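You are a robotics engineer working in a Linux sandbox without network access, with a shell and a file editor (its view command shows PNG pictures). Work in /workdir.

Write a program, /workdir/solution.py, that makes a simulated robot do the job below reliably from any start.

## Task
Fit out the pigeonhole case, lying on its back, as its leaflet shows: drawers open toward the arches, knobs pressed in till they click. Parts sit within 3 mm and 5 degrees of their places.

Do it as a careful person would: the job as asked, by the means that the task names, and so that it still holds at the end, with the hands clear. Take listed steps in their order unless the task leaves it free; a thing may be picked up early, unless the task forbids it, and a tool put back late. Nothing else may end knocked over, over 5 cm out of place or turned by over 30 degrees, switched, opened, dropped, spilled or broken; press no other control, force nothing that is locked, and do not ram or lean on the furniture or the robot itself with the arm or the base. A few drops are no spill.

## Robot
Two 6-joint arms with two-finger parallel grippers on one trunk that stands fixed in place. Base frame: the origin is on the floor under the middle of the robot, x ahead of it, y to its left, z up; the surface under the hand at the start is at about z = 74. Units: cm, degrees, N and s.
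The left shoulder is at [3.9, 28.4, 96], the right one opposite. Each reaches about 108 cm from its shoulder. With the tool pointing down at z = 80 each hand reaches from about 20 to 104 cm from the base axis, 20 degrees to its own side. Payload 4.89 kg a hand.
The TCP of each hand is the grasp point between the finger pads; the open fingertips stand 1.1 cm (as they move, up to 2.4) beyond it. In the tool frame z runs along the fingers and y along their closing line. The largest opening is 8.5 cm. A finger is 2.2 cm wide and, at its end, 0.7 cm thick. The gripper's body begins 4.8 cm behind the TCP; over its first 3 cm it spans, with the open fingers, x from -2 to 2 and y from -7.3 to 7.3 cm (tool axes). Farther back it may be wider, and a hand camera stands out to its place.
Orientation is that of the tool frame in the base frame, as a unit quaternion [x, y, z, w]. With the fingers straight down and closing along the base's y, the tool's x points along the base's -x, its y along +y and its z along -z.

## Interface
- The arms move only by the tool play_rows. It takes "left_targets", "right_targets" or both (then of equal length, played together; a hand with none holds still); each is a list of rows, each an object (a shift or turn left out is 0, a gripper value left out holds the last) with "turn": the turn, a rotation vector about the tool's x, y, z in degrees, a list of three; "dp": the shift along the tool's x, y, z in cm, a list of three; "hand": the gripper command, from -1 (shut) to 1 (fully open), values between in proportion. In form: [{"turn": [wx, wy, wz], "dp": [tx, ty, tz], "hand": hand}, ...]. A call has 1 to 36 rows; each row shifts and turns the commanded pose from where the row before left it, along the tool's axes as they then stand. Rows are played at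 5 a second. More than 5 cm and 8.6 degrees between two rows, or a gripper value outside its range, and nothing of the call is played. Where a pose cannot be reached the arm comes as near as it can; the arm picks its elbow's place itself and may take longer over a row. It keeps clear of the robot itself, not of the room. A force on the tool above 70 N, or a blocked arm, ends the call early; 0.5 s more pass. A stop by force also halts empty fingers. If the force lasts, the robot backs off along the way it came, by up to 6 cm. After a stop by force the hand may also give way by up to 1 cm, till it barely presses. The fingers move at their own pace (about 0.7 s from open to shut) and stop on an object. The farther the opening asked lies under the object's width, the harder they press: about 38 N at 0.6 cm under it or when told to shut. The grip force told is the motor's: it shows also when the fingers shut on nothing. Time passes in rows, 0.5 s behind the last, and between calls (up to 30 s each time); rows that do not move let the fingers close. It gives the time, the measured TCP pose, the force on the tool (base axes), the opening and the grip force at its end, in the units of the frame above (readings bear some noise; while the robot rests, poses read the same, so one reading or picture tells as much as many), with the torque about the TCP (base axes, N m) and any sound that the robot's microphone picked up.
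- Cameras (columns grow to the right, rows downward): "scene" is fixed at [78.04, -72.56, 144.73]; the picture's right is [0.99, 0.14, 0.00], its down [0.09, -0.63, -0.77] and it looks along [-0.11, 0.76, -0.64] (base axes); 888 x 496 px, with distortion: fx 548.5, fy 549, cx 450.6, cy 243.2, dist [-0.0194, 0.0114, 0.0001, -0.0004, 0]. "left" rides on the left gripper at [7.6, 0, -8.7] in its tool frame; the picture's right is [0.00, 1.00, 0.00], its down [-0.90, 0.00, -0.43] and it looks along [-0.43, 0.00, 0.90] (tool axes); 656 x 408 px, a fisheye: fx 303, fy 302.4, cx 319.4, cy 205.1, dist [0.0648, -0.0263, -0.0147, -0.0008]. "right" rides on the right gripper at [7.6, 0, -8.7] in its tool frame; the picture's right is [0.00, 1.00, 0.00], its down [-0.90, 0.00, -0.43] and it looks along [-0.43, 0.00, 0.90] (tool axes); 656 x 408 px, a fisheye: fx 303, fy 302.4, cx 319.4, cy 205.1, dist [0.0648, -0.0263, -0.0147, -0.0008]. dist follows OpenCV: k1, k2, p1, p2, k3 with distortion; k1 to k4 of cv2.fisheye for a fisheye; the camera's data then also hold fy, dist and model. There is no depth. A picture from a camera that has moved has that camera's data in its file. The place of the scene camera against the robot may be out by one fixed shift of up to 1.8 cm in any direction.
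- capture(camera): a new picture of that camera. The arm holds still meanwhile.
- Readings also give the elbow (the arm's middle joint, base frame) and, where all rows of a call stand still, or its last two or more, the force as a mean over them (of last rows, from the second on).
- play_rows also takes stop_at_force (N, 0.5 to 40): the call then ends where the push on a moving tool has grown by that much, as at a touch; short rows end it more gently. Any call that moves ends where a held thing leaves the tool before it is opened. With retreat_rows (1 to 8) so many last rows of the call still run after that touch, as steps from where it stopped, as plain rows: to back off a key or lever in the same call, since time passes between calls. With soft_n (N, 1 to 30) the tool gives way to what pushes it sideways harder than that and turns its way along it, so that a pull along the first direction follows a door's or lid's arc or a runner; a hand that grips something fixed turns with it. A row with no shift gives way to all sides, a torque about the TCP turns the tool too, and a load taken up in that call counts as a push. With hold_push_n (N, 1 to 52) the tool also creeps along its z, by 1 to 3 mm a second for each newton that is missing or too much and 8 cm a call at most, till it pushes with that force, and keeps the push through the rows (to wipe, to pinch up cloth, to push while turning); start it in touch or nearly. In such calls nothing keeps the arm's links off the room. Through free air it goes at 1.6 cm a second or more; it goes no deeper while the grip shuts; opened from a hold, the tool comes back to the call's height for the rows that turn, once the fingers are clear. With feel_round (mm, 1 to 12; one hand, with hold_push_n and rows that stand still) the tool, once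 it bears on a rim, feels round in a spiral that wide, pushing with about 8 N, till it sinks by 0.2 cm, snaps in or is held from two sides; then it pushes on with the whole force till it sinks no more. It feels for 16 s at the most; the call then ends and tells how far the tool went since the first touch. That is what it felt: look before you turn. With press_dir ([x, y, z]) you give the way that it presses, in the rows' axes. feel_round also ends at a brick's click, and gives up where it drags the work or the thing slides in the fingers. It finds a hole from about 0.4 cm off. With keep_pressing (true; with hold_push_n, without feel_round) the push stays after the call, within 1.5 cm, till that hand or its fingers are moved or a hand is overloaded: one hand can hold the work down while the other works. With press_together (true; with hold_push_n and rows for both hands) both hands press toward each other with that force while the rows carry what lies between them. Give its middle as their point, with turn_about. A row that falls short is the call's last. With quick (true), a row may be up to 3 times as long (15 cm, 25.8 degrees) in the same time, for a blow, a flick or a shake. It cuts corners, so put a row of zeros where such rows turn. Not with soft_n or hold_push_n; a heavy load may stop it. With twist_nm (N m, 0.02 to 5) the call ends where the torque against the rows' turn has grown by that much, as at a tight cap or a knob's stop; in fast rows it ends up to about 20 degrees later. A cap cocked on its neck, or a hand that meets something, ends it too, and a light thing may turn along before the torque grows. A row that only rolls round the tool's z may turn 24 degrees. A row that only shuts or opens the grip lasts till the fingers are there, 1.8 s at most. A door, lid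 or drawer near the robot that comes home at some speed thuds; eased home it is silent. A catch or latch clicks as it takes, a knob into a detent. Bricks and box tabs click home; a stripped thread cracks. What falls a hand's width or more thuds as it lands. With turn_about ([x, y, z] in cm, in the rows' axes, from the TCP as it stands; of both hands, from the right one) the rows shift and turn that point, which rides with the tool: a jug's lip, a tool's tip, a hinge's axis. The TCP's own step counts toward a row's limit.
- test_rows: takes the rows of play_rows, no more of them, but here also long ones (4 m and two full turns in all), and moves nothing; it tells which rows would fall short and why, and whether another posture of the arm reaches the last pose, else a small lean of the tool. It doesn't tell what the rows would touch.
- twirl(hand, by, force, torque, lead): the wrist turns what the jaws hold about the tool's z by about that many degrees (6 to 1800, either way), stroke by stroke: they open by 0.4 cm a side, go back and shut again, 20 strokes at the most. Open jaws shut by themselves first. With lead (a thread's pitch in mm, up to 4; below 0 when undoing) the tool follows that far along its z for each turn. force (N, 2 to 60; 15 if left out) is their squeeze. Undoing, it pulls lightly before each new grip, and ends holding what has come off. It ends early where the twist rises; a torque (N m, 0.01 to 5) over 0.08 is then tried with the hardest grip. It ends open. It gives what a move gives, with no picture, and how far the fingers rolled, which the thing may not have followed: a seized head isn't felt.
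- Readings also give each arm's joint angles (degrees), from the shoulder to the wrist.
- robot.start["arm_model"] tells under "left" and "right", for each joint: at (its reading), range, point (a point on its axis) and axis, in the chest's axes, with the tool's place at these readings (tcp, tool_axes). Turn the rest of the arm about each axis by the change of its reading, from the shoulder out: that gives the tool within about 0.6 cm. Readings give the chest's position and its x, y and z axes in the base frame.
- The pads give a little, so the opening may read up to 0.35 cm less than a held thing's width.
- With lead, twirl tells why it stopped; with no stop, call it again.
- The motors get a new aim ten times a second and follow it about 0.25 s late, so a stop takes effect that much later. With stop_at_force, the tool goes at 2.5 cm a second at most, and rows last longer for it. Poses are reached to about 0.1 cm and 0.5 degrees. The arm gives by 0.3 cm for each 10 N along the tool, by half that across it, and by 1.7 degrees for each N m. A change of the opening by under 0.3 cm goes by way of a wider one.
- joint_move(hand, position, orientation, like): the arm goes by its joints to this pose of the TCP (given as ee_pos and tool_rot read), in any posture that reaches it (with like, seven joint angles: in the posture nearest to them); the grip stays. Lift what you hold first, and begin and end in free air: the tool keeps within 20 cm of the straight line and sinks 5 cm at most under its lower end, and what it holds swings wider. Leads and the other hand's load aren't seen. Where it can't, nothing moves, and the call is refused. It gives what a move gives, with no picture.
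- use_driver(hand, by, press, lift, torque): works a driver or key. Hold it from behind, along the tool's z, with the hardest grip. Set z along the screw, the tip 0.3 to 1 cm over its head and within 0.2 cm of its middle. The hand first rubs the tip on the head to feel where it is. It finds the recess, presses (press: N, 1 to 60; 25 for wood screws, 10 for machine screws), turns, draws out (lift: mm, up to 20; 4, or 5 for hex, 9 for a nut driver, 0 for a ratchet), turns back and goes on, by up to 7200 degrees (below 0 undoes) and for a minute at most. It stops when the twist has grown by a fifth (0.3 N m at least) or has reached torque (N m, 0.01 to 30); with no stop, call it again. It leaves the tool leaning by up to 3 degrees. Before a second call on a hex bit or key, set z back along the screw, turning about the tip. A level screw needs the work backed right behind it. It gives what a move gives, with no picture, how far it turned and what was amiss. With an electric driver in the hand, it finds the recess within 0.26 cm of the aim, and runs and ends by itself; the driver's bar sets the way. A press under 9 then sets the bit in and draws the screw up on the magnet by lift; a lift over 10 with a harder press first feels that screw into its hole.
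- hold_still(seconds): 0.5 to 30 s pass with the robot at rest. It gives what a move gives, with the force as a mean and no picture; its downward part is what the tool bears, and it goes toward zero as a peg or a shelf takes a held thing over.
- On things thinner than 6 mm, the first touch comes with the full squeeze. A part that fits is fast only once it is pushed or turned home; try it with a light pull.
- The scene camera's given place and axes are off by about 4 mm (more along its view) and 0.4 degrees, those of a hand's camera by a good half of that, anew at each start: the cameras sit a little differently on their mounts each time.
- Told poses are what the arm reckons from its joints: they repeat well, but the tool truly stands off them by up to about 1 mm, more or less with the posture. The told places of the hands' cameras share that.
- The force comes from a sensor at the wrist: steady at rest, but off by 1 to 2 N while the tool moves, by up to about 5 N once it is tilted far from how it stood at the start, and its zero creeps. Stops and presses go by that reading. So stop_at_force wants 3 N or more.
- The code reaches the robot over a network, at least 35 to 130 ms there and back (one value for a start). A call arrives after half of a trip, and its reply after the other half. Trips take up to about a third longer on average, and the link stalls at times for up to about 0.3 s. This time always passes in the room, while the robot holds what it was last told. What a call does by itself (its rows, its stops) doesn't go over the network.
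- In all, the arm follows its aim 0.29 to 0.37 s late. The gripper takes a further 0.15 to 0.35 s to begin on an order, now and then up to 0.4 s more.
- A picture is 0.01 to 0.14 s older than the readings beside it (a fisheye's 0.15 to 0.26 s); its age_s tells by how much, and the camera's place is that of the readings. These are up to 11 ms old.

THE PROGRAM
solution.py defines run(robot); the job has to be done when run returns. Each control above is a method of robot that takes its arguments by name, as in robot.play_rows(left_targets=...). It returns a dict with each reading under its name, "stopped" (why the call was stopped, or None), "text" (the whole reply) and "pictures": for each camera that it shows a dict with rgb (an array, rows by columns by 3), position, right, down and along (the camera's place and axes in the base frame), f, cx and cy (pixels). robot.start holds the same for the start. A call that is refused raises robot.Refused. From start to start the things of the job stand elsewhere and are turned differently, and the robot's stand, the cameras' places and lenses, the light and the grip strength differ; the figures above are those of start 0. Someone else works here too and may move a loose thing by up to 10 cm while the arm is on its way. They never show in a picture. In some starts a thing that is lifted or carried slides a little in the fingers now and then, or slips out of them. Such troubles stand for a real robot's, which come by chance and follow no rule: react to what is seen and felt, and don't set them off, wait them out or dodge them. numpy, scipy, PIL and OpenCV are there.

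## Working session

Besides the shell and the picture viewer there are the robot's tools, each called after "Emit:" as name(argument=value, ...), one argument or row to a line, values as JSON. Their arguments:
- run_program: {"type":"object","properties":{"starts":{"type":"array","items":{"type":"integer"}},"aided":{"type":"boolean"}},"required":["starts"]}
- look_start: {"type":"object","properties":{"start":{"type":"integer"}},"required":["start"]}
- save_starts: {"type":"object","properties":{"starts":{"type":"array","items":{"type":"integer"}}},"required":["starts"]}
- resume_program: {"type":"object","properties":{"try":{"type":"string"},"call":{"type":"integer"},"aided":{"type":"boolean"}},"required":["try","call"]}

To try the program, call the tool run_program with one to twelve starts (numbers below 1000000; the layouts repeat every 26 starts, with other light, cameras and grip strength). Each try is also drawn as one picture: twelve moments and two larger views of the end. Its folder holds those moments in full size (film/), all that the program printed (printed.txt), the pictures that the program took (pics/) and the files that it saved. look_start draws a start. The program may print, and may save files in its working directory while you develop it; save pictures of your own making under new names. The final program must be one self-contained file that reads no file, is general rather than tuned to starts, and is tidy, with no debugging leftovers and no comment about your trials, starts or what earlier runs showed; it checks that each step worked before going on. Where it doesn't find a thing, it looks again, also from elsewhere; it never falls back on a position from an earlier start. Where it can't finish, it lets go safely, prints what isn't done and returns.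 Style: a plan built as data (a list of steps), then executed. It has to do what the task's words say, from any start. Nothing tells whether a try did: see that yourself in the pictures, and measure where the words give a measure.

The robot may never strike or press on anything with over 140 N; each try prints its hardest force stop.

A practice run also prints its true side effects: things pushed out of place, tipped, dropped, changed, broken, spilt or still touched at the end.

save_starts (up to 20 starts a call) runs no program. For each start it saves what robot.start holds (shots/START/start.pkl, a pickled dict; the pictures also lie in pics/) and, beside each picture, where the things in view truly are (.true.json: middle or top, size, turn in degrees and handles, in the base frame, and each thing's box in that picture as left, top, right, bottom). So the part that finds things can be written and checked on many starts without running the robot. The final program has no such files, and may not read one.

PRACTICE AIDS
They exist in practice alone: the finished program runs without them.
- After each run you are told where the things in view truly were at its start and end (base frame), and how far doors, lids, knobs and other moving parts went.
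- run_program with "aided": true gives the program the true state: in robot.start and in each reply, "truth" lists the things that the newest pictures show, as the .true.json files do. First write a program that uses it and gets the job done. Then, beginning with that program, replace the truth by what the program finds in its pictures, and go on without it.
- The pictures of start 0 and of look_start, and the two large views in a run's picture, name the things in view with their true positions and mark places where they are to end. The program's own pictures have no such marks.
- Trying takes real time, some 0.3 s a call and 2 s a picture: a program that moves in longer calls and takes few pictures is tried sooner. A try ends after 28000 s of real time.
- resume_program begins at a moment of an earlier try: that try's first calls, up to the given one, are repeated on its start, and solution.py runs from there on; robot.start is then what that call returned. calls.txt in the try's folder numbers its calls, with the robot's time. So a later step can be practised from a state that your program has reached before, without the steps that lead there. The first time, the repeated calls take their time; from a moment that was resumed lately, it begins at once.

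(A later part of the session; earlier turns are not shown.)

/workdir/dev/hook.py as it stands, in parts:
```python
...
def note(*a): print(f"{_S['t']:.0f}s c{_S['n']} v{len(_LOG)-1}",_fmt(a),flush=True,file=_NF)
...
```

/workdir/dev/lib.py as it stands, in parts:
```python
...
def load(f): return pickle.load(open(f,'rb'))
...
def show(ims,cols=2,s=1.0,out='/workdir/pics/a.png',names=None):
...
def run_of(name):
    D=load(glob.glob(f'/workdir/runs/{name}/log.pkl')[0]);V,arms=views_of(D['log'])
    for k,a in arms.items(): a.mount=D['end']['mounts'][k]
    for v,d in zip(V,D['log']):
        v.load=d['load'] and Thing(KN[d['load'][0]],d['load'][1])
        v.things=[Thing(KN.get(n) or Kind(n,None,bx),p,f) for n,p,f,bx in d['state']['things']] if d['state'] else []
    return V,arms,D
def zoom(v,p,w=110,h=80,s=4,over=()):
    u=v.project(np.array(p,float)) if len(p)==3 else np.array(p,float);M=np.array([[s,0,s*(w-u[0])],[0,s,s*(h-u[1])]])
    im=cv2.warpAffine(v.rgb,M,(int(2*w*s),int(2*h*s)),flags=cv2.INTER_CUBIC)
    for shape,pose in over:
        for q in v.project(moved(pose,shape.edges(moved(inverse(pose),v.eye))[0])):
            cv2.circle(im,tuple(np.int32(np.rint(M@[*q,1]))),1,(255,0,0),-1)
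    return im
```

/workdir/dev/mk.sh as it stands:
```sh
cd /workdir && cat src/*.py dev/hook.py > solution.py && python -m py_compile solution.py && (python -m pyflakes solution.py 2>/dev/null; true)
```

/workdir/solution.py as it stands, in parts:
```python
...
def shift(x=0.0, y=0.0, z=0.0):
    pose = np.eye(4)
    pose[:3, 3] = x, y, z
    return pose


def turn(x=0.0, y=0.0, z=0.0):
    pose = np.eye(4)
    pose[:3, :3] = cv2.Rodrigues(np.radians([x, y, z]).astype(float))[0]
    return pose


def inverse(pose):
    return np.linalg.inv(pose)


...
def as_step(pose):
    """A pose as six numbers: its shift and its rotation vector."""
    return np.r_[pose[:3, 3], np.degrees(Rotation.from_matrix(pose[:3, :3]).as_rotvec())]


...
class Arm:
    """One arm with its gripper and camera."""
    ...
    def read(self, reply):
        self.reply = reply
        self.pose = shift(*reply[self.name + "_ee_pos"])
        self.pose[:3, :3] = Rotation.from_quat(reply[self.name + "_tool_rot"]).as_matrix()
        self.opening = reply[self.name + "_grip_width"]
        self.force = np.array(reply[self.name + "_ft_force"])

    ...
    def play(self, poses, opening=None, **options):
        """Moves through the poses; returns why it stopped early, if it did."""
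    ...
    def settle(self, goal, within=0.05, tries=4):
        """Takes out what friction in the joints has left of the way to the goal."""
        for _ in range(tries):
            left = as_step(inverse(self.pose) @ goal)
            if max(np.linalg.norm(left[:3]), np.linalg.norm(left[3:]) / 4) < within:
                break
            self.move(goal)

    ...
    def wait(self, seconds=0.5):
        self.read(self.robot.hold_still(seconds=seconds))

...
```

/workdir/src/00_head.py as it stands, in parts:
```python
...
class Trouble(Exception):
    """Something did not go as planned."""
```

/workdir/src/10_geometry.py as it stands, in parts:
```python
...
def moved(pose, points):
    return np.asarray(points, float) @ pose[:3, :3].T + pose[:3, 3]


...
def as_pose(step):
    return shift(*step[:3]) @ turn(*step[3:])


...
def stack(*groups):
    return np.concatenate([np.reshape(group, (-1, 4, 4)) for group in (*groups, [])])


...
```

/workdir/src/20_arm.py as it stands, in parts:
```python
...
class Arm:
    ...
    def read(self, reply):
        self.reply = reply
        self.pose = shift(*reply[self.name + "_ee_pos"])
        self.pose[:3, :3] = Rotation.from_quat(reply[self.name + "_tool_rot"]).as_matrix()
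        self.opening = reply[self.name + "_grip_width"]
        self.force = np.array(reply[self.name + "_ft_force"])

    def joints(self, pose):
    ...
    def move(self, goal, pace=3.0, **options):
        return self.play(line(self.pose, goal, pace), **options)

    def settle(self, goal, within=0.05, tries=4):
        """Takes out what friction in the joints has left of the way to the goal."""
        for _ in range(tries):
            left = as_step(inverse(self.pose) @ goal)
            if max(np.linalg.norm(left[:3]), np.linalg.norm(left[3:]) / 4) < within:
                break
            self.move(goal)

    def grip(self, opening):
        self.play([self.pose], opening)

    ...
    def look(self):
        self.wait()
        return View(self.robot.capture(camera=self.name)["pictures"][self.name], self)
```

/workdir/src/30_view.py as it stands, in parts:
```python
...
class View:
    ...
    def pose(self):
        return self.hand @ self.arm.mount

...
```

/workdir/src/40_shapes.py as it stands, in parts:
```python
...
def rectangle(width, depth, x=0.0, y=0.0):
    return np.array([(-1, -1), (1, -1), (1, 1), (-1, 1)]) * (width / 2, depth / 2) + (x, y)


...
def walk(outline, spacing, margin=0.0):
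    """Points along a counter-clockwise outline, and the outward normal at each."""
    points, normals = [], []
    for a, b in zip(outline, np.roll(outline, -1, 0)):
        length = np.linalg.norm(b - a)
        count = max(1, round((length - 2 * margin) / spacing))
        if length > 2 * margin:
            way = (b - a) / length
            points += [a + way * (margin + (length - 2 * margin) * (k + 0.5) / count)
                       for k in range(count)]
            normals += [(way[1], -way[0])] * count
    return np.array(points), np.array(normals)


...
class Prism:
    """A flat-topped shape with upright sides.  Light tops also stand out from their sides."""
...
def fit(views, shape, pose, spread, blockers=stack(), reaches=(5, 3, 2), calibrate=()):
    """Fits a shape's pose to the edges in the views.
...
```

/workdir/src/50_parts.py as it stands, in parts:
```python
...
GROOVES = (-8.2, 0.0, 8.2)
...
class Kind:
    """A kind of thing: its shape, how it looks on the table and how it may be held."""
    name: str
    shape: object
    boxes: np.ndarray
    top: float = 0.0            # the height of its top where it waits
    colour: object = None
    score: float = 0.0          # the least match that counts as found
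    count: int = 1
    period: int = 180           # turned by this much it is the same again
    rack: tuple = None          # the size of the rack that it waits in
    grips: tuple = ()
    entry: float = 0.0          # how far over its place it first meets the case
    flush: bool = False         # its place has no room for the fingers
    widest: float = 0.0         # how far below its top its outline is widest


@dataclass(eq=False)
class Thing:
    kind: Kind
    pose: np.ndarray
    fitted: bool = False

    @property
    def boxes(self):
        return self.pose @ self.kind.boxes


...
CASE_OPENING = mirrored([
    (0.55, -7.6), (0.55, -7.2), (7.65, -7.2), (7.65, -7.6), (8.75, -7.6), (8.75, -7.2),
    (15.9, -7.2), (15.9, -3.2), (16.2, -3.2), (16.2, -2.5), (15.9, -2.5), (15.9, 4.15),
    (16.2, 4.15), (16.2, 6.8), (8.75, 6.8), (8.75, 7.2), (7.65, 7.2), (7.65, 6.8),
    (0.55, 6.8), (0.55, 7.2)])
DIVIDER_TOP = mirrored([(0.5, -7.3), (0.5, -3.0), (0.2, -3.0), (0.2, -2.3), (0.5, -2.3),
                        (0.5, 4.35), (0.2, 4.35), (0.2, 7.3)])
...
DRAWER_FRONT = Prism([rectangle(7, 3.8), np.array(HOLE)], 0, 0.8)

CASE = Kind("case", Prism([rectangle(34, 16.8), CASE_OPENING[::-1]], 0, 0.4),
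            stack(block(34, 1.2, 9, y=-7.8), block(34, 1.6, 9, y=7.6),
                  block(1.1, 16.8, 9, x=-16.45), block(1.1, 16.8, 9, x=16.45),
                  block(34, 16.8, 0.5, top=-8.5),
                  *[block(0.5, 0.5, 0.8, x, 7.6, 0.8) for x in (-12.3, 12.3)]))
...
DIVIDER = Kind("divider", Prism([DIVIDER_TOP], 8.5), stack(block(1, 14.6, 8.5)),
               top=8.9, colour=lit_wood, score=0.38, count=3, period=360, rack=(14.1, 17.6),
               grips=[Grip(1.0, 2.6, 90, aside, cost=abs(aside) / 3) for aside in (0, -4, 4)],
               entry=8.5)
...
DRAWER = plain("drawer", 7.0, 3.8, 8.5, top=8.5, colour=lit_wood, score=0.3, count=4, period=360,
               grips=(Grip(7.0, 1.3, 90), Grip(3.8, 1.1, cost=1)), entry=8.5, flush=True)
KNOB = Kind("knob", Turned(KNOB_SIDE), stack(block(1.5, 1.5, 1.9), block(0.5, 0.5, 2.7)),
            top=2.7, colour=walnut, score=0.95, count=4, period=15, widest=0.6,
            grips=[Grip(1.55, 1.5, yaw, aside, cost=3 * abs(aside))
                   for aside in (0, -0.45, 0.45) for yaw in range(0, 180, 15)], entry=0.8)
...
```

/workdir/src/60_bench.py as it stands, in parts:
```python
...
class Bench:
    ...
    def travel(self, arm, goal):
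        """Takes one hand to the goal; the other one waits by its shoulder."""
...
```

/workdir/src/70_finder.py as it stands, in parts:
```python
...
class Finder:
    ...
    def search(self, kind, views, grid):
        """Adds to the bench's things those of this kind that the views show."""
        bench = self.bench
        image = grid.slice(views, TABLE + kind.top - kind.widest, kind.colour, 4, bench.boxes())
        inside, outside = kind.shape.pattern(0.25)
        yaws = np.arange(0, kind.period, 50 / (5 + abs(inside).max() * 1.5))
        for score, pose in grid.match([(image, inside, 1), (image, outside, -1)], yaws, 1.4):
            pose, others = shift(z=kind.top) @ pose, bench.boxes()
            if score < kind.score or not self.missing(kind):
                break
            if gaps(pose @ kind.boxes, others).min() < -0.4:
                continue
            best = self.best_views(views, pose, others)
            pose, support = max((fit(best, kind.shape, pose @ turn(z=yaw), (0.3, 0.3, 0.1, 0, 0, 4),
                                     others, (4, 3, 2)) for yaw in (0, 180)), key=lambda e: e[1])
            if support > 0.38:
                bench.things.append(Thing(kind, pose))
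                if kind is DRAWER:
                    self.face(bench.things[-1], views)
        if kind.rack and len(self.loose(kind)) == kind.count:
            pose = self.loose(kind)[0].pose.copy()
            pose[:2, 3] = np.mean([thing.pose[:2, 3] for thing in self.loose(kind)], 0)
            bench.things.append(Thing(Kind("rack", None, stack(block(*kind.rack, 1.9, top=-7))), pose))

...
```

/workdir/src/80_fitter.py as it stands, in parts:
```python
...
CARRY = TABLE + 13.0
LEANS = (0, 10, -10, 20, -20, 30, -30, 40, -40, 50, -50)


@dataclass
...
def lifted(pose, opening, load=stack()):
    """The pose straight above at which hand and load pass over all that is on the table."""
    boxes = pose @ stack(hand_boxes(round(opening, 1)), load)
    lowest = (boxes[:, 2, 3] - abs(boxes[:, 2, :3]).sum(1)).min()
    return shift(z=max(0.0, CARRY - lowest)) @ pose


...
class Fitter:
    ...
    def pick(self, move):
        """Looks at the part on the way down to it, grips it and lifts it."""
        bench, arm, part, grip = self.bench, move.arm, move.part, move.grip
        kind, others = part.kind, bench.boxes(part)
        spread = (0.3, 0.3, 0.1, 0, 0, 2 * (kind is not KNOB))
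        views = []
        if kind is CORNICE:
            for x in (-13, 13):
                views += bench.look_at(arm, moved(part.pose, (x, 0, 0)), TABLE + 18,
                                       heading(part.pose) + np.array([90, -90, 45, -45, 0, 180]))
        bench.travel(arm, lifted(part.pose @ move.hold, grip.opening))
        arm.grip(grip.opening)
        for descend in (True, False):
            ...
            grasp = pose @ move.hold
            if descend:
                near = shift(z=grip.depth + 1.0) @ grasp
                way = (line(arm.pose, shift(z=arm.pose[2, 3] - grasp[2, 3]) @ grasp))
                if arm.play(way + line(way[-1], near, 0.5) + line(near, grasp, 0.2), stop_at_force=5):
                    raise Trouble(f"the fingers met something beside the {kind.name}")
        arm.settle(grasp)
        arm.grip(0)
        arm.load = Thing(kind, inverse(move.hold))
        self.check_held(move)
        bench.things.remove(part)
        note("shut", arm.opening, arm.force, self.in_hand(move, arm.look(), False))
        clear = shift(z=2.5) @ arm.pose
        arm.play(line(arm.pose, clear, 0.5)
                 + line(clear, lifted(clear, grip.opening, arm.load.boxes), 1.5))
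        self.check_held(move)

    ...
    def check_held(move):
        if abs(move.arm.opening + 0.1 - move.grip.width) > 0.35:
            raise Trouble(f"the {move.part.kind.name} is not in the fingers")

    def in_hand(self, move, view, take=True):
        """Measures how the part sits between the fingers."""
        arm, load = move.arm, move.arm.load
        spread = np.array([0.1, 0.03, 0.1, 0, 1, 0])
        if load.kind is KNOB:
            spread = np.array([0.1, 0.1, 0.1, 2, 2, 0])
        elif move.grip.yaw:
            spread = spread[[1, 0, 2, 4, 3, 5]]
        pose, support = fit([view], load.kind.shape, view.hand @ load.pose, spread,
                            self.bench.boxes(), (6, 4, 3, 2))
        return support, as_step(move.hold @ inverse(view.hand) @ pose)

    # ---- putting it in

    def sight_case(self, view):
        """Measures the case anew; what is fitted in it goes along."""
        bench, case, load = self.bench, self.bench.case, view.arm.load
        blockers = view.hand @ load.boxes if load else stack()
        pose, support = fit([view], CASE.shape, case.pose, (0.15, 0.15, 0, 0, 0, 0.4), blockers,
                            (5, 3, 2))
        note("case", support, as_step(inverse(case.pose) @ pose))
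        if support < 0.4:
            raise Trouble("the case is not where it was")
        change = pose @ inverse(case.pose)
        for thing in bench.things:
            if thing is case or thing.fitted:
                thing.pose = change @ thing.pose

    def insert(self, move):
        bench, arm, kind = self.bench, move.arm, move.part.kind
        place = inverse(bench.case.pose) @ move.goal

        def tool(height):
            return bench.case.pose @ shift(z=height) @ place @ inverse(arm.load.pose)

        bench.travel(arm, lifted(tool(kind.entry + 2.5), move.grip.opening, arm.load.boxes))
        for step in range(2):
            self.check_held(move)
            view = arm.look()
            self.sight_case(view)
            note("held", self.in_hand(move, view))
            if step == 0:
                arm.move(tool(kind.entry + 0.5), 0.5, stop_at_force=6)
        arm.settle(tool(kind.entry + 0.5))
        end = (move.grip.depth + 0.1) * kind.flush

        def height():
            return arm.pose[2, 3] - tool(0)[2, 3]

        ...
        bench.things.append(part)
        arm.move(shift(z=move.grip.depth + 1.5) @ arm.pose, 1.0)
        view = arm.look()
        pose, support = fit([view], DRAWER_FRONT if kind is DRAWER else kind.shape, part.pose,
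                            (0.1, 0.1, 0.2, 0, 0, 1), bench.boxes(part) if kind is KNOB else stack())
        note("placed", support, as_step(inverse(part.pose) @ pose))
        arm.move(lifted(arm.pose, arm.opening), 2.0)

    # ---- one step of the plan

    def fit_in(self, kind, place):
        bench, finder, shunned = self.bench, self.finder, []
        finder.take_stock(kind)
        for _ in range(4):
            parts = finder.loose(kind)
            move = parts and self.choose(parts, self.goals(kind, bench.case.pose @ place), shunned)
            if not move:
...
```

```bash
cd /workdir
cat > dev/exp1.py <<'EOF'
def run(robot):
    st=dict(robot.start)
    a=Arm.__new__(Arm);a.robot=robot;a.name='right';a.side=-1;a.read(st)
    P0=a.pose.copy();np.set_printoptions(precision=2,suppress=True,linewidth=200)
    f=open('notes.txt','w')
    R=P0[:3,:3];a.wait();F0=a.force;T0=np.array(a.reply['right_wrist_torque'])
    for dx,dy,dyaw in [(0,0,0),(-.07,0,0),(-.14,0,0),(-.25,0,0),(.07,0,0),(.14,0,0),(.25,0,0),(0,.07,0),(0,.14,0),(0,.25,0),(0,-.07,0),(0,-.14,0),(0,-.25,0),(0,0,1),(0,0,-1),(0,0,0)]:
        G=P0@shift(dx,dy,0.3)@turn(z=dyaw);a.settle(G,.03,5);out=[]
        for k in range(22):
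            a.play([a.pose@shift(z=.05)]*2)
            F=R.T@(a.force-F0);T=R.T@(np.array(a.reply['right_wrist_torque'])-T0)
            b=(inverse(P0)@a.pose@shift(z=8.3))[:3,3]-[0,0,8.8]
            if abs(F[2])>2.8: break
        print(dx,dy,dyaw,f'b={b} yaw={as_step(inverse(P0)@a.pose)[5]:.2f} F={F.round(1)} Ty={T[1]:.2f} Tz={T[2]:.2f}',file=f,flush=True)
        a.play([a.pose@shift(z=-b[2]-.3)])
EOF
cat src/00* src/10* src/20* dev/exp1.py > solution.py
```

```text
(no output)
```

Emit:
resume_program(
  try="014_start0",
  call=230,
  aided=true,
)

```text
start 0: the program ran to its end; ended at 682 s after 265 calls; force stops 0; side effects: case shelf2 is still touched; picture: runs/016_start0/film.png
truly, at the start (base frame, cm): pigeonhole case middle [64.9, 12.9, 79.2], turned -45.0 degrees; grooved divider middle [41.9, 37.0, 78.6], turned -45.0 degrees; grooved divider middle [45.3, 33.6, 78.6], turned -45.0 degrees; grooved divider middle [48.7, 30.2, 78.6], turned -45.0 degrees; shelf slat middle [79.7, -9.4, 78.6], turned -45.0 degrees; stamp drawer middle [28.6, 25.4, 78.2], turned -107.0 degrees; arched valance middle [46.8, 13.8, 74.4], turned 128.0 degrees; shelf slat middle [82.8, -6.3, 78.6], turned -45.0 degrees; stamp drawer middle [40.2, 9.5, 78.2], turned 38.0 degrees; arched valance middle [62.2, -15.7, 74.4], turned -10.0 degrees; shelf slat middle [85.9, -3.2, 78.6], turned -45.0 degrees; stamp drawer middle [33.9, 18.2, 78.2], turned -55.0 degrees; arched valance middle [59.2, -4.2, 74.4], turned -30.0 degrees; shelf slat middle [89.0, -0.1, 78.6], turned -45.0 degrees; stamp drawer middle [49.1, 1.0, 78.2], turned 127.0 degrees; arched valance middle [74.5, -9.1, 74.4], turned 137.0 degrees
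truly, at the end (base frame, cm): pigeonhole case middle [64.9, 12.9, 79.2], turned -45.0 degrees; grooved divider middle [70.5, 6.9, 79.0], turned -45.0 degrees; grooved divider middle [64.7, 12.7, 79.0], turned -45.0 degrees; grooved divider middle [58.9, 18.5, 79.0], turned -45.0 degrees; shelf slat middle [54.1, 19.5, 79.0], turned -46.0 degrees; stamp drawer middle [28.6, 25.4, 78.2], turned -107.0 degrees; arched valance middle [46.8, 13.8, 74.4], turned 128.0 degrees; shelf slat middle [59.9, 13.8, 87.7], turned -45.0 degrees; stamp drawer middle [40.2, 9.5, 78.2], turned 38.0 degrees; arched valance middle [62.2, -15.7, 74.4], turned -10.0 degrees; shelf slat middle [85.9, -3.2, 78.6], turned -45.0 degrees; stamp drawer middle [33.9, 18.2, 78.2], turned -55.0 degrees; arched valance middle [59.2, -4.2, 74.4], turned -30.0 degrees; shelf slat middle [89.0, -0.1, 78.6], turned -45.0 degrees; stamp drawer middle [49.1, 1.0, 78.2], turned 127.0 degrees; arched valance middle [74.5, -9.1, 74.4], turned 137.0 degrees
```

```bash
cd /workdir; cat $(ls -d runs/* | tail -1)/notes.txt
```

```text
0 0 0 b=[0.05 0.02 0.08] yaw=-0.00 F=[ 0.9  0.3 -3. ] Ty=-0.06 Tz=-0.02
-0.07 0 0 b=[-0.03 -0.05  0.18] yaw=0.00 F=[-2.5 -0.9 -3.7] Ty=-0.05 Tz=-0.01
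-0.14 0 0 b=[-0.15  0.    0.86] yaw=-0.00 F=[ 0.4 -0.1 -0.2] Ty=-0.08 Tz=0.00
-0.25 0 0 b=[-0.23 -0.02  0.89] yaw=-0.00 F=[ 0.2  0.3 -0.7] Ty=-0.02 Tz=0.00
0.07 0 0 b=[0.01 0.   0.14] yaw=0.00 F=[-2.7  0.1 -3. ] Ty=-0.20 Tz=-0.01
0.14 0 0 b=[ 0.12 -0.01  0.04] yaw=-0.00 F=[ 0.2  0.3 -3. ] Ty=0.02 Tz=-0.01
0.25 0 0 b=[ 0.23 -0.04  0.06] yaw=-0.00 F=[ 0.7  0.2 -3. ] Ty=-0.00 Tz=0.00
0 0.07 0 b=[-0.03  0.13  0.01] yaw=0.00 F=[ 1.9 -0.  -2.9] Ty=-0.08 Tz=-0.01
0 0.14 0 b=[0.03 0.03 0.09] yaw=0.00 F=[ 0.6  0.3 -3.4] Ty=-0.07 Tz=-0.01
0 0.25 0 b=[0.04 0.23 0.05] yaw=-0.00 F=[ 0.6 -0.  -3.3] Ty=-0.01 Tz=-0.01
0 -0.07 0 b=[-0.05 -0.03  0.17] yaw=0.11 F=[-2.   1.4 -3.5] Ty=-0.07 Tz=0.03
0 -0.14 0 b=[-0.11 -0.13  0.89] yaw=0.00 F=[ 0.3  0.4 -0.5] Ty=-0.05 Tz=-0.02
0 -0.25 0 b=[ 0.07 -0.27  0.11] yaw=0.26 F=[-0.8  2.4 -3.5] Ty=-0.09 Tz=0.08
0 0 1 b=[-0.07  0.02  0.02] yaw=1.13 F=[ 0.3 -0.3 -3.3] Ty=-0.05 Tz=0.01
0 0 -1 b=[ 0.07 -0.06  0.09] yaw=-0.72 F=[ 0.3  0.6 -3.3] Ty=0.02 Tz=0.00
0 0 0 b=[ 0.04 -0.04  0.09] yaw=-0.15 F=[ 0. -0. -4.] Ty=0.07 Tz=-0.02
```

```bash
cd /workdir && cat > dev/t19.py <<'EOF'
exec(open('/workdir/dev/lib.py').read())
V,arms,D=run_of('014_start0')
FLAT=Prism([DIVIDER_TOP],0,0.15)
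for k in(48,49,50,54,55):
    v=V[k];case=v.things[0].pose;bl=v.hand@v.load.boxes if v.load else stack()
    case,s=fit([v],CASE.shape,case,(.15,.15,0,0,0,.4),bl,(5,3,2))
    print(k,'eye',moved(inverse(case),v.eye))
    for x in GROOVES:
        for sg in(1,):
            p=case@shift(x,-.2);q,s=fit([v],FLAT,p,(.2,.2,0,0,0,.5),bl,(4,3,2));print('   div',x,round(s,2),as_step(inverse(p)@q)[[0,1,5]])
v=V[55];case=v.things[0].pose;P=v.hand@v.load.pose
over=[(CASE.shape,case),(SLAT.shape,P)]+[(FLAT,case@shift(x,-.2)) for x in GROOVES]
show([zoom(v,moved(case,(-7.5,-2.85,0)),48,60,8,over),zoom(v,moved(case,(-8.2,-7.2,0)),48,60,8,over),zoom(v,moved(case,(-8.2,5.5,0)),48,60,8,over),zoom(v,moved(P,(3.85*np.sign(v.load.pose[0,0]),0,-1)),48,60,8,over)],2,.8)
EOF
python dev/t19.py
```

```text
48 eye [-19.89  -3.28  21.12]
   div -8.2 0.97 [0.01 0.04 0.07]
   div 0.0 0.0 [0. 0. 0.]
   div 8.2 0.0 [0. 0. 0.]
49 eye [-19.99  -3.12  17.71]
   div -8.2 0.96 [0.02 0.04 0.02]
   div 0.0 0.0 [0. 0. 0.]
   div 8.2 0.0 [0. 0. 0.]
50 eye [-19.94  -3.07  12.82]
   div -8.2 1.0 [ 0.01 -0.02  0.01]
   div 0.0 0.0 [-0.  0.  0.]
   div 8.2 0.0 [-0.  0.  0.]
54 eye [-11.69  -3.06  21.03]
   div -8.2 0.92 [ 0.04  0.02 -0.15]
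   div 0.0 0.97 [-0.   -0.06  0.12]
   div 8.2 0.0 [ 0.  0. -0.]
55 eye [-11.84  -3.1   17.7 ]
   div -8.2 0.78 [ 0.06 -0.01 -0.2 ]
   div 0.0 0.96 [ 0.   -0.05  0.02]
   div 8.2 0.0 [-0. -0.  0.]
```

View /workdir/pics/a.png

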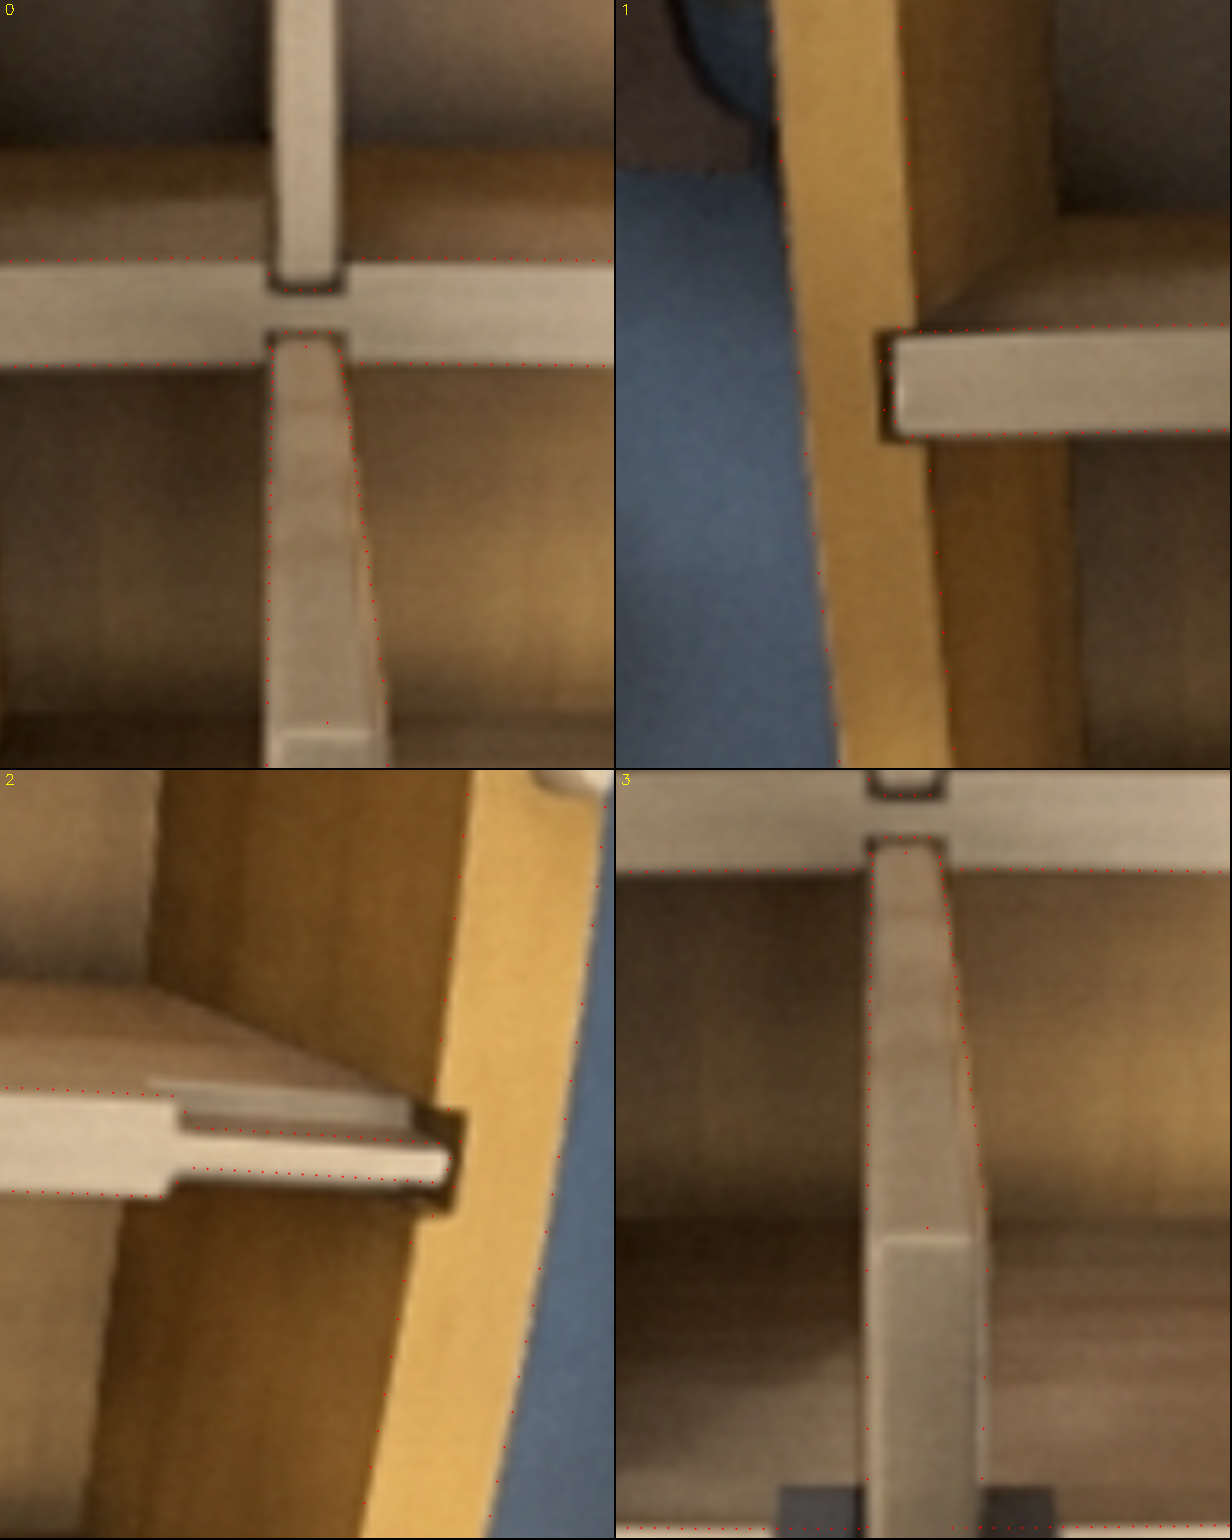

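```bash
cd /workdir && python - <<'EOF'
p='src/40_shapes.py';s=open(p).read()
s=s.replace("count = max(1, round((length - 2 * margin) / spacing))","count = max(1, round((length - 2 * margin) / spacing), 3 * bool(margin and length > 0.5))")
open(p,'w').write(s)

p='src/20_arm.py';s=open(p).read()
s=s.replace('''        self.force = np.array(reply[self.name + "_ft_force"])
''','''        self.wrench = np.r_[reply[self.name + "_ft_force"], reply[self.name + "_wrist_torque"]]
''')
a=s.index("    def settle(");b=s.index("    def grip(")
s=s[:a]+'''    def settle(self, goal, point=np.eye(4)):
        """Takes out what friction in the joints has left of a point's way to its goal."""
        for _ in range(5):
            left = as_step(inverse(self.pose @ point) @ goal @ point)
            if np.linalg.norm(left[:3]) < 0.05 and np.linalg.norm(left[3:]) < 0.25:
                break
            self.move(self.pose @ point @ as_pose(0.8 * left) @ inverse(point))

'''+s[b:]
open(p,'w').write(s)

p='src/50_parts.py';s=open(p).read()
s=s.replace('''CASE = Kind("case", Prism([rectangle(34, 16.8), CASE_OPENING[::-1]], 0, 0.4),''','''CASE = Kind("case", Prism([rectangle(34, 16.8), CASE_OPENING[::-1]], 0, 0.4),''')
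s=s.replace('''    @property
    def boxes(self):
        return self.pose @ self.kind.boxes
''','''    @property
    def boxes(self):
        return self.pose @ self.kind.boxes
''')
open(p,'w').write(s)

p='src/80_fitter.py';s=open(p).read()
s=s.replace("spread = (0.3, 0.3, 0.1, 0, 0, 2 * (kind is not KNOB))","spread = (0.3, 0.3, 0.1 * (not kind.rack), 0, 0, 2 * (kind is not KNOB))")
s=s.replace('''        arm.load = Thing(kind, inverse(move.hold))
''','''        off = as_step(inverse(grasp) @ arm.pose) * (1, 0, 1, 0, 1, 0)
        arm.load = Thing(kind, inverse(move.hold @ as_pose(off)))
''')
s=s.replace('''note("shut", arm.opening, arm.force, self.in_hand(move, arm.look(), False))''','''note("shut", arm.opening, off, self.in_hand(move, arm.look(), False))''')
a=s.index("        pose, support = fit([view], load.kind.shape");b=s.index("    # ---- one step of the plan")
s=s[:a]+'''        pose, support = fit([view], load.kind.shape, view.hand @ load.pose, spread,
                            self.bench.boxes(), (6, 4, 3, 2))
        change = as_step(inverse(view.hand @ load.pose) @ pose)
        if take:
            load.pose = inverse(view.hand) @ pose
        return support, change

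    # ---- putting it in

    def sight(self, view, place):
        """Measures the case anew, and the parts round a place; returns where the place is."""
        bench, case, load = self.bench, self.bench.case, view.arm.load
        blockers = view.hand @ load.boxes
        beside = [DIVIDER_TOP + (x, -0.2) for x in GROOVES
                  if load.kind is not DIVIDER and abs(x - place[0, 3]) < 5]
        pose, support = fit([view], Prism(CASE.shape.outlines + beside, 0, 0.4), case.pose,
                            (0.15, 0.15, 0, 0, 0, 0.4), blockers, (5, 3, 2))
        note("case", support, as_step(inverse(case.pose) @ pose))
        if support < 0.4:
            raise Trouble("the case is not where it was")
        change = pose @ inverse(case.pose)
        for thing in bench.things:
            if thing is case or thing.fitted:
                thing.pose = change @ thing.pose
        if load.kind is KNOB:
            front = case.pose @ shift(*place[:2, 3])
            pose, support = fit([view], DRAWER_FRONT, front, (0.1, 0.1, 0, 0, 0, 0.5), blockers, (3, 2))
            note("front", support, as_step(inverse(front) @ pose))
            return shift(*(pose - front)[:3, 3]) @ case.pose @ place
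        return case.pose @ place

    def feel_in(self, arm, home, end):
        """Lowers the part toward `end` over its home, giving way where its chamfers push it.

        Returns how high over its home it has come to rest.
        """
        kind = arm.load.kind
        foot = arm.load.pose @ shift(z=-kind.height)
        aim = home @ shift(z=-kind.height)
        arm.settle(shift(z=kind.entry + 0.35) @ aim @ inverse(foot), foot)
        arm.wait()
        free, touched, heights = arm.wrench, False, []
        for _ in range(60):
            now = arm.pose @ foot
            height = now[2, 3] - aim[2, 3]
            force, torque = np.split(arm.wrench - free, 2)
            twist = 100 * torque[2] + np.cross(arm.pose[:3, 3] - now[:3, 3], force)[2]
            press = max(force[2], 16 * abs(torque @ arm.pose[:3, 1]) * (height > kind.entry - 1))
            if press > 1.5 or not heights or height < end + 0.05:
                note("   feel", as_step(inverse(aim) @ now), force, torque)
            heights = heights + [height] if press > 2.5 else [height]
            if height < end + 0.05 or (len(heights) > 4 and heights[-5] - height < 0.04):
                break
            touched = touched or press > 1.5 or height < kind.entry - 0.3
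            if touched:
                aside = 0.025 * np.sign(force[:2]) * (abs(force[:2]) - 0.6).clip(0, 4)
                yaw = np.degrees(0.02 * twist / (kind.length / 2 + 1) ** 2).clip(-0.4, 0.4)
                goal = shift(*aside) @ now @ turn(z=yaw)
            else:
                goal = now @ as_pose(0.7 * as_step(inverse(now) @ shift(z=height) @ aim))
            running = end + 0.7 < height < kind.entry - 0.5 and press < 4
            if running:
                goal = shift(z=-min(2.0, height - end - 0.5)) @ goal
                arm.move(goal @ inverse(foot), 0.3, stop_at_force=8)
            else:
                goal = shift(z=-np.clip(0.03 * (4.5 - press), -0.05, min(0.12, height - end))) @ goal
                arm.play([goal @ inverse(foot)])
        return height

    def insert(self, move):
        bench, arm, kind = self.bench, move.arm, move.part.kind
        place, home = inverse(bench.case.pose) @ move.goal, move.goal

        def tool(height):
            return shift(z=height) @ home @ inverse(arm.load.pose)

        bench.travel(arm, lifted(tool(kind.entry + 2.5), move.grip.opening, arm.load.boxes))
        for step in range(2):
            self.check_held(move)
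            view = arm.look()
            note("held", self.in_hand(move, view))
            home = self.sight(view, place)
            if step == 0:
                arm.move(tool(kind.entry + 0.7), 0.5, stop_at_force=6)
        end = move.grip.depth + 0.1 if kind.flush else -0.4
        for x, y in NUDGES:
            height = self.feel_in(arm, home @ shift(x, y), end)
            note("rest", x, y, height)
            if height < kind.entry - 0.25:
                break
            arm.move(shift(z=kind.entry + 0.5 - height) @ arm.pose, 0.3)
        else:
            raise Trouble(f"the {kind.name} does not go in")
        if kind is KNOB:
            arm.play([arm.pose] * 10, hold_push_n=25)
            note("press", arm.pose[2, 3] - tool(0)[2, 3], arm.wrench)
        elif height > max(0, end) + 0.5:
            raise Trouble(f"the {kind.name} is stuck")
        arm.grip(move.grip.opening)
        arm.load = None
        part = Thing(kind, home, True)
        bench.things.append(part)
        arm.move(shift(z=move.grip.depth + 1.5) @ arm.pose, 1.0)
        view = arm.look()
        pose, support = fit([view], DRAWER_FRONT if kind is DRAWER else kind.shape, part.pose,
                            (0.1, 0.1, 0.2, 0, 0, 1), bench.boxes(part) if kind is KNOB else stack())
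        note("placed", support, as_step(inverse(part.pose) @ pose))
        arm.move(lifted(arm.pose, arm.opening), 2.0)

'''+s[b:]
s=s.replace("LEANS = (0, 10, -10, 20, -20, 30, -30, 40, -40, 50, -50)\n","LEANS = (0, 10, -10, 20, -20, 30, -30, 40, -40, 50, -50)\nNUDGES = sorted(itertools.product((0, 0.2, -0.2, 0.4, -0.4), repeat=2), key=np.linalg.norm)[:13]\n")
open(p,'w').write(s)

p='src/50_parts.py';s=open(p).read()
s=s.replace('''    widest: float = 0.0         # how far below its top its outline is widest
''','''    widest: float = 0.0         # how far below its top its outline is widest

    @property
    def height(self):
        return 2 * self.boxes[:, 2, 2].max()

    @property
    def length(self):
        return 2 * self.boxes[0, :2, :2].max()
''')
open(p,'w').write(s)
p='src/70_finder.py';s=open(p).read()
s=s.replace('''            pose, support = max((fit(best, kind.shape, pose @ turn(z=yaw), (0.3, 0.3, 0.1, 0, 0, 4),
                                     others, (4, 3, 2)) for yaw in (0, 180)), key=lambda e: e[1])
''','''            spread = (0.3, 0.3, 0.1 * (not kind.rack), 0, 0, 4)
            pose, support = max((fit(best, kind.shape, pose @ turn(z=yaw), spread, others, (4, 3, 2))
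                                 for yaw in (0, 180)), key=lambda entry: entry[1])
''')
open(p,'w').write(s)
EOF
sh dev/mk.sh; grep -n "arm.force\|\.force" src/*.py
```

```text
(no output)
```

Emit:
run_program(
  starts=[0,6,3,5],
  aided=true,
)

```text
start 0: the program ran to its end; ended at 1568 s after 1088 calls; force stops 0; side effects: none; picture: runs/017_start0/film.png
truly, at the start (base frame, cm): pigeonhole case middle [64.9, 12.9, 79.2], turned -45.0 degrees; grooved divider middle [41.9, 37.0, 78.6], turned -45.0 degrees; grooved divider middle [45.3, 33.6, 78.6], turned -45.0 degrees; grooved divider middle [48.7, 30.2, 78.6], turned -45.0 degrees; shelf slat middle [79.7, -9.4, 78.6], turned -45.0 degrees; stamp drawer middle [28.6, 25.4, 78.2], turned -107.0 degrees; arched valance middle [46.8, 13.8, 74.4], turned 128.0 degrees; shelf slat middle [82.8, -6.3, 78.6], turned -45.0 degrees; stamp drawer middle [40.2, 9.5, 78.2], turned 38.0 degrees; arched valance middle [62.2, -15.7, 74.4], turned -10.0 degrees; shelf slat middle [85.9, -3.2, 78.6], turned -45.0 degrees; stamp drawer middle [33.9, 18.2, 78.2], turned -55.0 degrees; arched valance middle [59.2, -4.2, 74.4], turned -30.0 degrees; shelf slat middle [89.0, -0.1, 78.6], turned -45.0 degrees; stamp drawer middle [49.1, 1.0, 78.2], turned 127.0 degrees; arched valance middle [74.5, -9.1, 74.4], turned 137.0 degrees
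truly, at the end (base frame, cm): pigeonhole case middle [64.9, 12.9, 79.2], turned -45.0 degrees; grooved divider middle [70.6, 7.0, 79.0], turned -45.0 degrees; grooved divider middle [64.8, 12.8, 79.0], turned -45.0 degrees; grooved divider middle [59.0, 18.6, 79.0], turned -45.0 degrees; shelf slat middle [54.2, 19.6, 79.0], turned -45.0 degrees; stamp drawer middle [64.0, 6.3, 79.0], turned -45.0 degrees; arched valance middle [46.8, 13.8, 74.4], turned 128.0 degrees; shelf slat middle [60.0, 13.8, 79.0], turned -45.0 degrees; stamp drawer middle [52.6, 17.9, 79.0], turned -45.0 degrees; arched valance middle [62.2, -15.7, 74.4], turned -10.0 degrees; shelf slat middle [65.8, 8.0, 79.0], turned -45.0 degrees; stamp drawer middle [69.9, 0.6, 79.0], turned -45.0 degrees; arched valance middle [59.2, -4.2, 74.4], turned -30.0 degrees; shelf slat middle [71.6, 2.2, 79.0], turned -46.0 degrees; stamp drawer middle [58.3, 12.2, 79.0], turned -45.0 degrees; arched valance middle [74.5, -9.1, 74.4], turned 137.0 degrees
EXC Trouble('the knob could not be picked up')

start 6: the program ran to its end; ended at 180 s after 109 calls; force stops 0; side effects: case divider3 is still touched; picture: runs/017_start6/film.png
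truly, at the start (base frame, cm): pigeonhole case middle [60.0, -51.8, 79.2], turned -90.0 degrees; grooved divider middle [60.8, -18.5, 78.6], turned -90.0 degrees; grooved divider middle [60.8, -23.3, 78.6], turned -90.0 degrees; grooved divider middle [60.8, -28.1, 78.6], turned -90.0 degrees; shelf slat middle [54.7, -78.0, 78.6], turned -90.0 degrees; stamp drawer middle [42.7, -32.9, 78.2], turned 44.0 degrees; arched valance middle [43.1, -63.0, 74.4], turned -27.0 degrees; shelf slat middle [59.1, -78.0, 78.6], turned -90.0 degrees; stamp drawer middle [41.1, -19.9, 78.2], turned -147.0 degrees; arched valance middle [43.5, -74.9, 74.4], turned 17.0 degrees; shelf slat middle [63.5, -78.0, 78.6], turned -90.0 degrees; stamp drawer middle [76.6, -33.5, 78.2], turned 99.0 degrees; arched valance middle [42.2, -53.1, 74.4], turned 4.0 degrees; shelf slat middle [67.9, -78.0, 78.6], turned -90.0 degrees; stamp drawer middle [44.1, -42.9, 78.2], turned 165.0 degrees; arched valance middle [53.2, -91.4, 74.4], turned 139.0 degrees
truly, at the end (base frame, cm): pigeonhole case middle [60.0, -51.8, 79.2], turned -90.0 degrees; grooved divider middle [60.8, -18.5, 78.6], turned -90.0 degrees; grooved divider middle [60.8, -23.3, 78.6], turned -90.0 degrees; grooved divider middle [59.5, -43.6, 87.3], turned -90.0 degrees; shelf slat middle [54.7, -78.0, 78.6], turned -90.0 degrees; stamp drawer middle [42.7, -32.9, 78.2], turned 44.0 degrees; arched valance middle [43.1, -63.0, 74.4], turned -27.0 degrees; shelf slat middle [59.1, -78.0, 78.6], turned -90.0 degrees; stamp drawer middle [41.1, -19.9, 78.2], turned -147.0 degrees; arched valance middle [43.5, -74.9, 74.4], turned 17.0 degrees; shelf slat middle [63.5, -78.0, 78.6], turned -90.0 degrees; stamp drawer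 middle [76.6, -33.5, 78.2], turned 99.0 degrees; arched valance middle [42.2, -53.1, 74.4], turned 4.0 degrees; shelf slat middle [67.9, -78.0, 78.6], turned -90.0 degrees; stamp drawer middle [44.1, -42.9, 78.2], turned 165.0 degrees; arched valance middle [53.2, -91.4, 74.4], turned 139.0 degrees
EXC Trouble('the divider is stuck')

start 3: the program ran to its end; ended at 308 s after 192 calls; force stops 0; side effects: case divider1 is still touched; picture: runs/017_start3/film.png
truly, at the start (base frame, cm): pigeonhole case middle [67.9, 9.7, 79.2], turned -54.0 degrees; grooved divider middle [41.9, 29.9, 78.6], turned -45.0 degrees; grooved divider middle [45.3, 26.5, 78.6], turned -45.0 degrees; grooved divider middle [48.7, 23.1, 78.6], turned -45.0 degrees; shelf slat middle [79.7, -16.5, 78.6], turned -45.0 degrees; stamp drawer middle [29.3, 17.8, 78.2], turned -94.0 degrees; arched valance middle [54.8, -2.6, 74.4], turned 132.0 degrees; shelf slat middle [82.8, -13.4, 78.6], turned -45.0 degrees; stamp drawer middle [36.2, 11.3, 78.2], turned -123.0 degrees; arched valance middle [63.8, -23.3, 74.4], turned -126.0 degrees; shelf slat middle [85.9, -10.3, 78.6], turned -45.0 degrees; stamp drawer middle [45.8, 0.6, 78.2], turned 33.0 degrees; arched valance middle [61.0, -9.8, 74.4], turned -46.0 degrees; shelf slat middle [89.0, -7.1, 78.6], turned -45.0 degrees; stamp drawer middle [50.6, -10.5, 78.2], turned -13.0 degrees; arched valance middle [69.7, -18.7, 74.4], turned -54.0 degrees
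truly, at the end (base frame, cm): pigeonhole case middle [67.9, 9.7, 79.2], turned -54.0 degrees; grooved divider middle [67.8, 9.6, 87.4], turned -54.0 degrees; grooved divider middle [62.9, 16.2, 79.0], turned -54.0 degrees; grooved divider middle [48.7, 23.1, 78.6], turned -45.0 degrees; shelf slat middle [79.7, -16.5, 78.6], turned -45.0 degrees; stamp drawer middle [29.3, 17.8, 78.2], turned -94.0 degrees; arched valance middle [54.8, -2.6, 74.4], turned 132.0 degrees; shelf slat middle [82.8, -13.4, 78.6], turned -45.0 degrees; stamp drawer middle [36.2, 11.3, 78.2], turned -123.0 degrees; arched valance middle [63.8, -23.3, 74.4], turned -126.0 degrees; shelf slat middle [85.9, -10.3, 78.6], turned -45.0 degrees; stamp drawer middle [45.8, 0.6, 78.2], turned 33.0 degrees; arched valance middle [61.0, -9.8, 74.4], turned -46.0 degrees; shelf slat middle [89.0, -7.1, 78.6], turned -45.0 degrees; stamp drawer middle [50.6, -10.5, 78.2], turned -13.0 degrees; arched valance middle [69.7, -18.7, 74.4], turned -54.0 degrees
EXC Trouble('the divider is stuck')

start 5: the program ran to its end; ended at 652 s after 509 calls; force stops 0; side effects: case shelf3 is still touched; picture: runs/017_start5/film.png
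truly, at the start (base frame, cm): pigeonhole case middle [63.9, 5.6, 79.2], turned -46.0 degrees; grooved divider middle [41.9, 29.9, 78.6], turned -45.0 degrees; grooved divider middle [45.3, 26.5, 78.6], turned -45.0 degrees; grooved divider middle [48.7, 23.1, 78.6], turned -45.0 degrees; shelf slat middle [79.7, -16.5, 78.6], turned -45.0 degrees; stamp drawer middle [44.8, -2.4, 78.2], turned 128.0 degrees; arched valance middle [77.0, 13.4, 74.4], turned -55.0 degrees; shelf slat middle [82.8, -13.4, 78.6], turned -45.0 degrees; stamp drawer middle [27.8, 17.7, 78.2], turned 87.0 degrees; arched valance middle [93.5, 0.5, 74.4], turned 150.0 degrees; shelf slat middle [85.9, -10.3, 78.6], turned -45.0 degrees; stamp drawer middle [38.2, 8.7, 78.2], turned -145.0 degrees; arched valance middle [69.0, 24.1, 74.4], turned 106.0 degrees; shelf slat middle [89.0, -7.1, 78.6], turned -45.0 degrees; stamp drawer middle [53.5, -8.6, 78.2], turned -49.0 degrees; arched valance middle [65.7, -14.9, 74.4], turned -36.0 degrees
truly, at the end (base frame, cm): pigeonhole case middle [63.9, 5.6, 79.2], turned -46.0 degrees; grooved divider middle [69.4, -0.5, 79.0], turned -46.0 degrees; grooved divider middle [63.7, 5.3, 79.0], turned -46.0 degrees; grooved divider middle [58.2, 11.4, 79.0], turned -46.0 degrees; shelf slat middle [53.4, 12.5, 79.0], turned -46.0 degrees; stamp drawer middle [44.8, -2.4, 78.2], turned 128.0 degrees; arched valance middle [77.0, 13.4, 74.4], turned -55.0 degrees; shelf slat middle [82.8, -13.4, 78.6], turned -45.0 degrees; stamp drawer middle [27.8, 17.7, 78.2], turned 87.0 degrees; arched valance middle [93.5, 0.5, 74.4], turned 150.0 degrees; shelf slat middle [58.7, 6.8, 87.9], turned -46.0 degrees; stamp drawer middle [38.2, 8.7, 78.2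], turned -145.0 degrees; arched valance middle [69.0, 24.1, 74.4], turned 106.0 degrees; shelf slat middle [89.0, -7.1, 78.6], turned -45.0 degrees; stamp drawer middle [53.5, -8.6, 78.2], turned -49.0 degrees; arched valance middle [65.7, -14.9, 74.4], turned -36.0 degrees
EXC Trouble('the slat does not go in')
```

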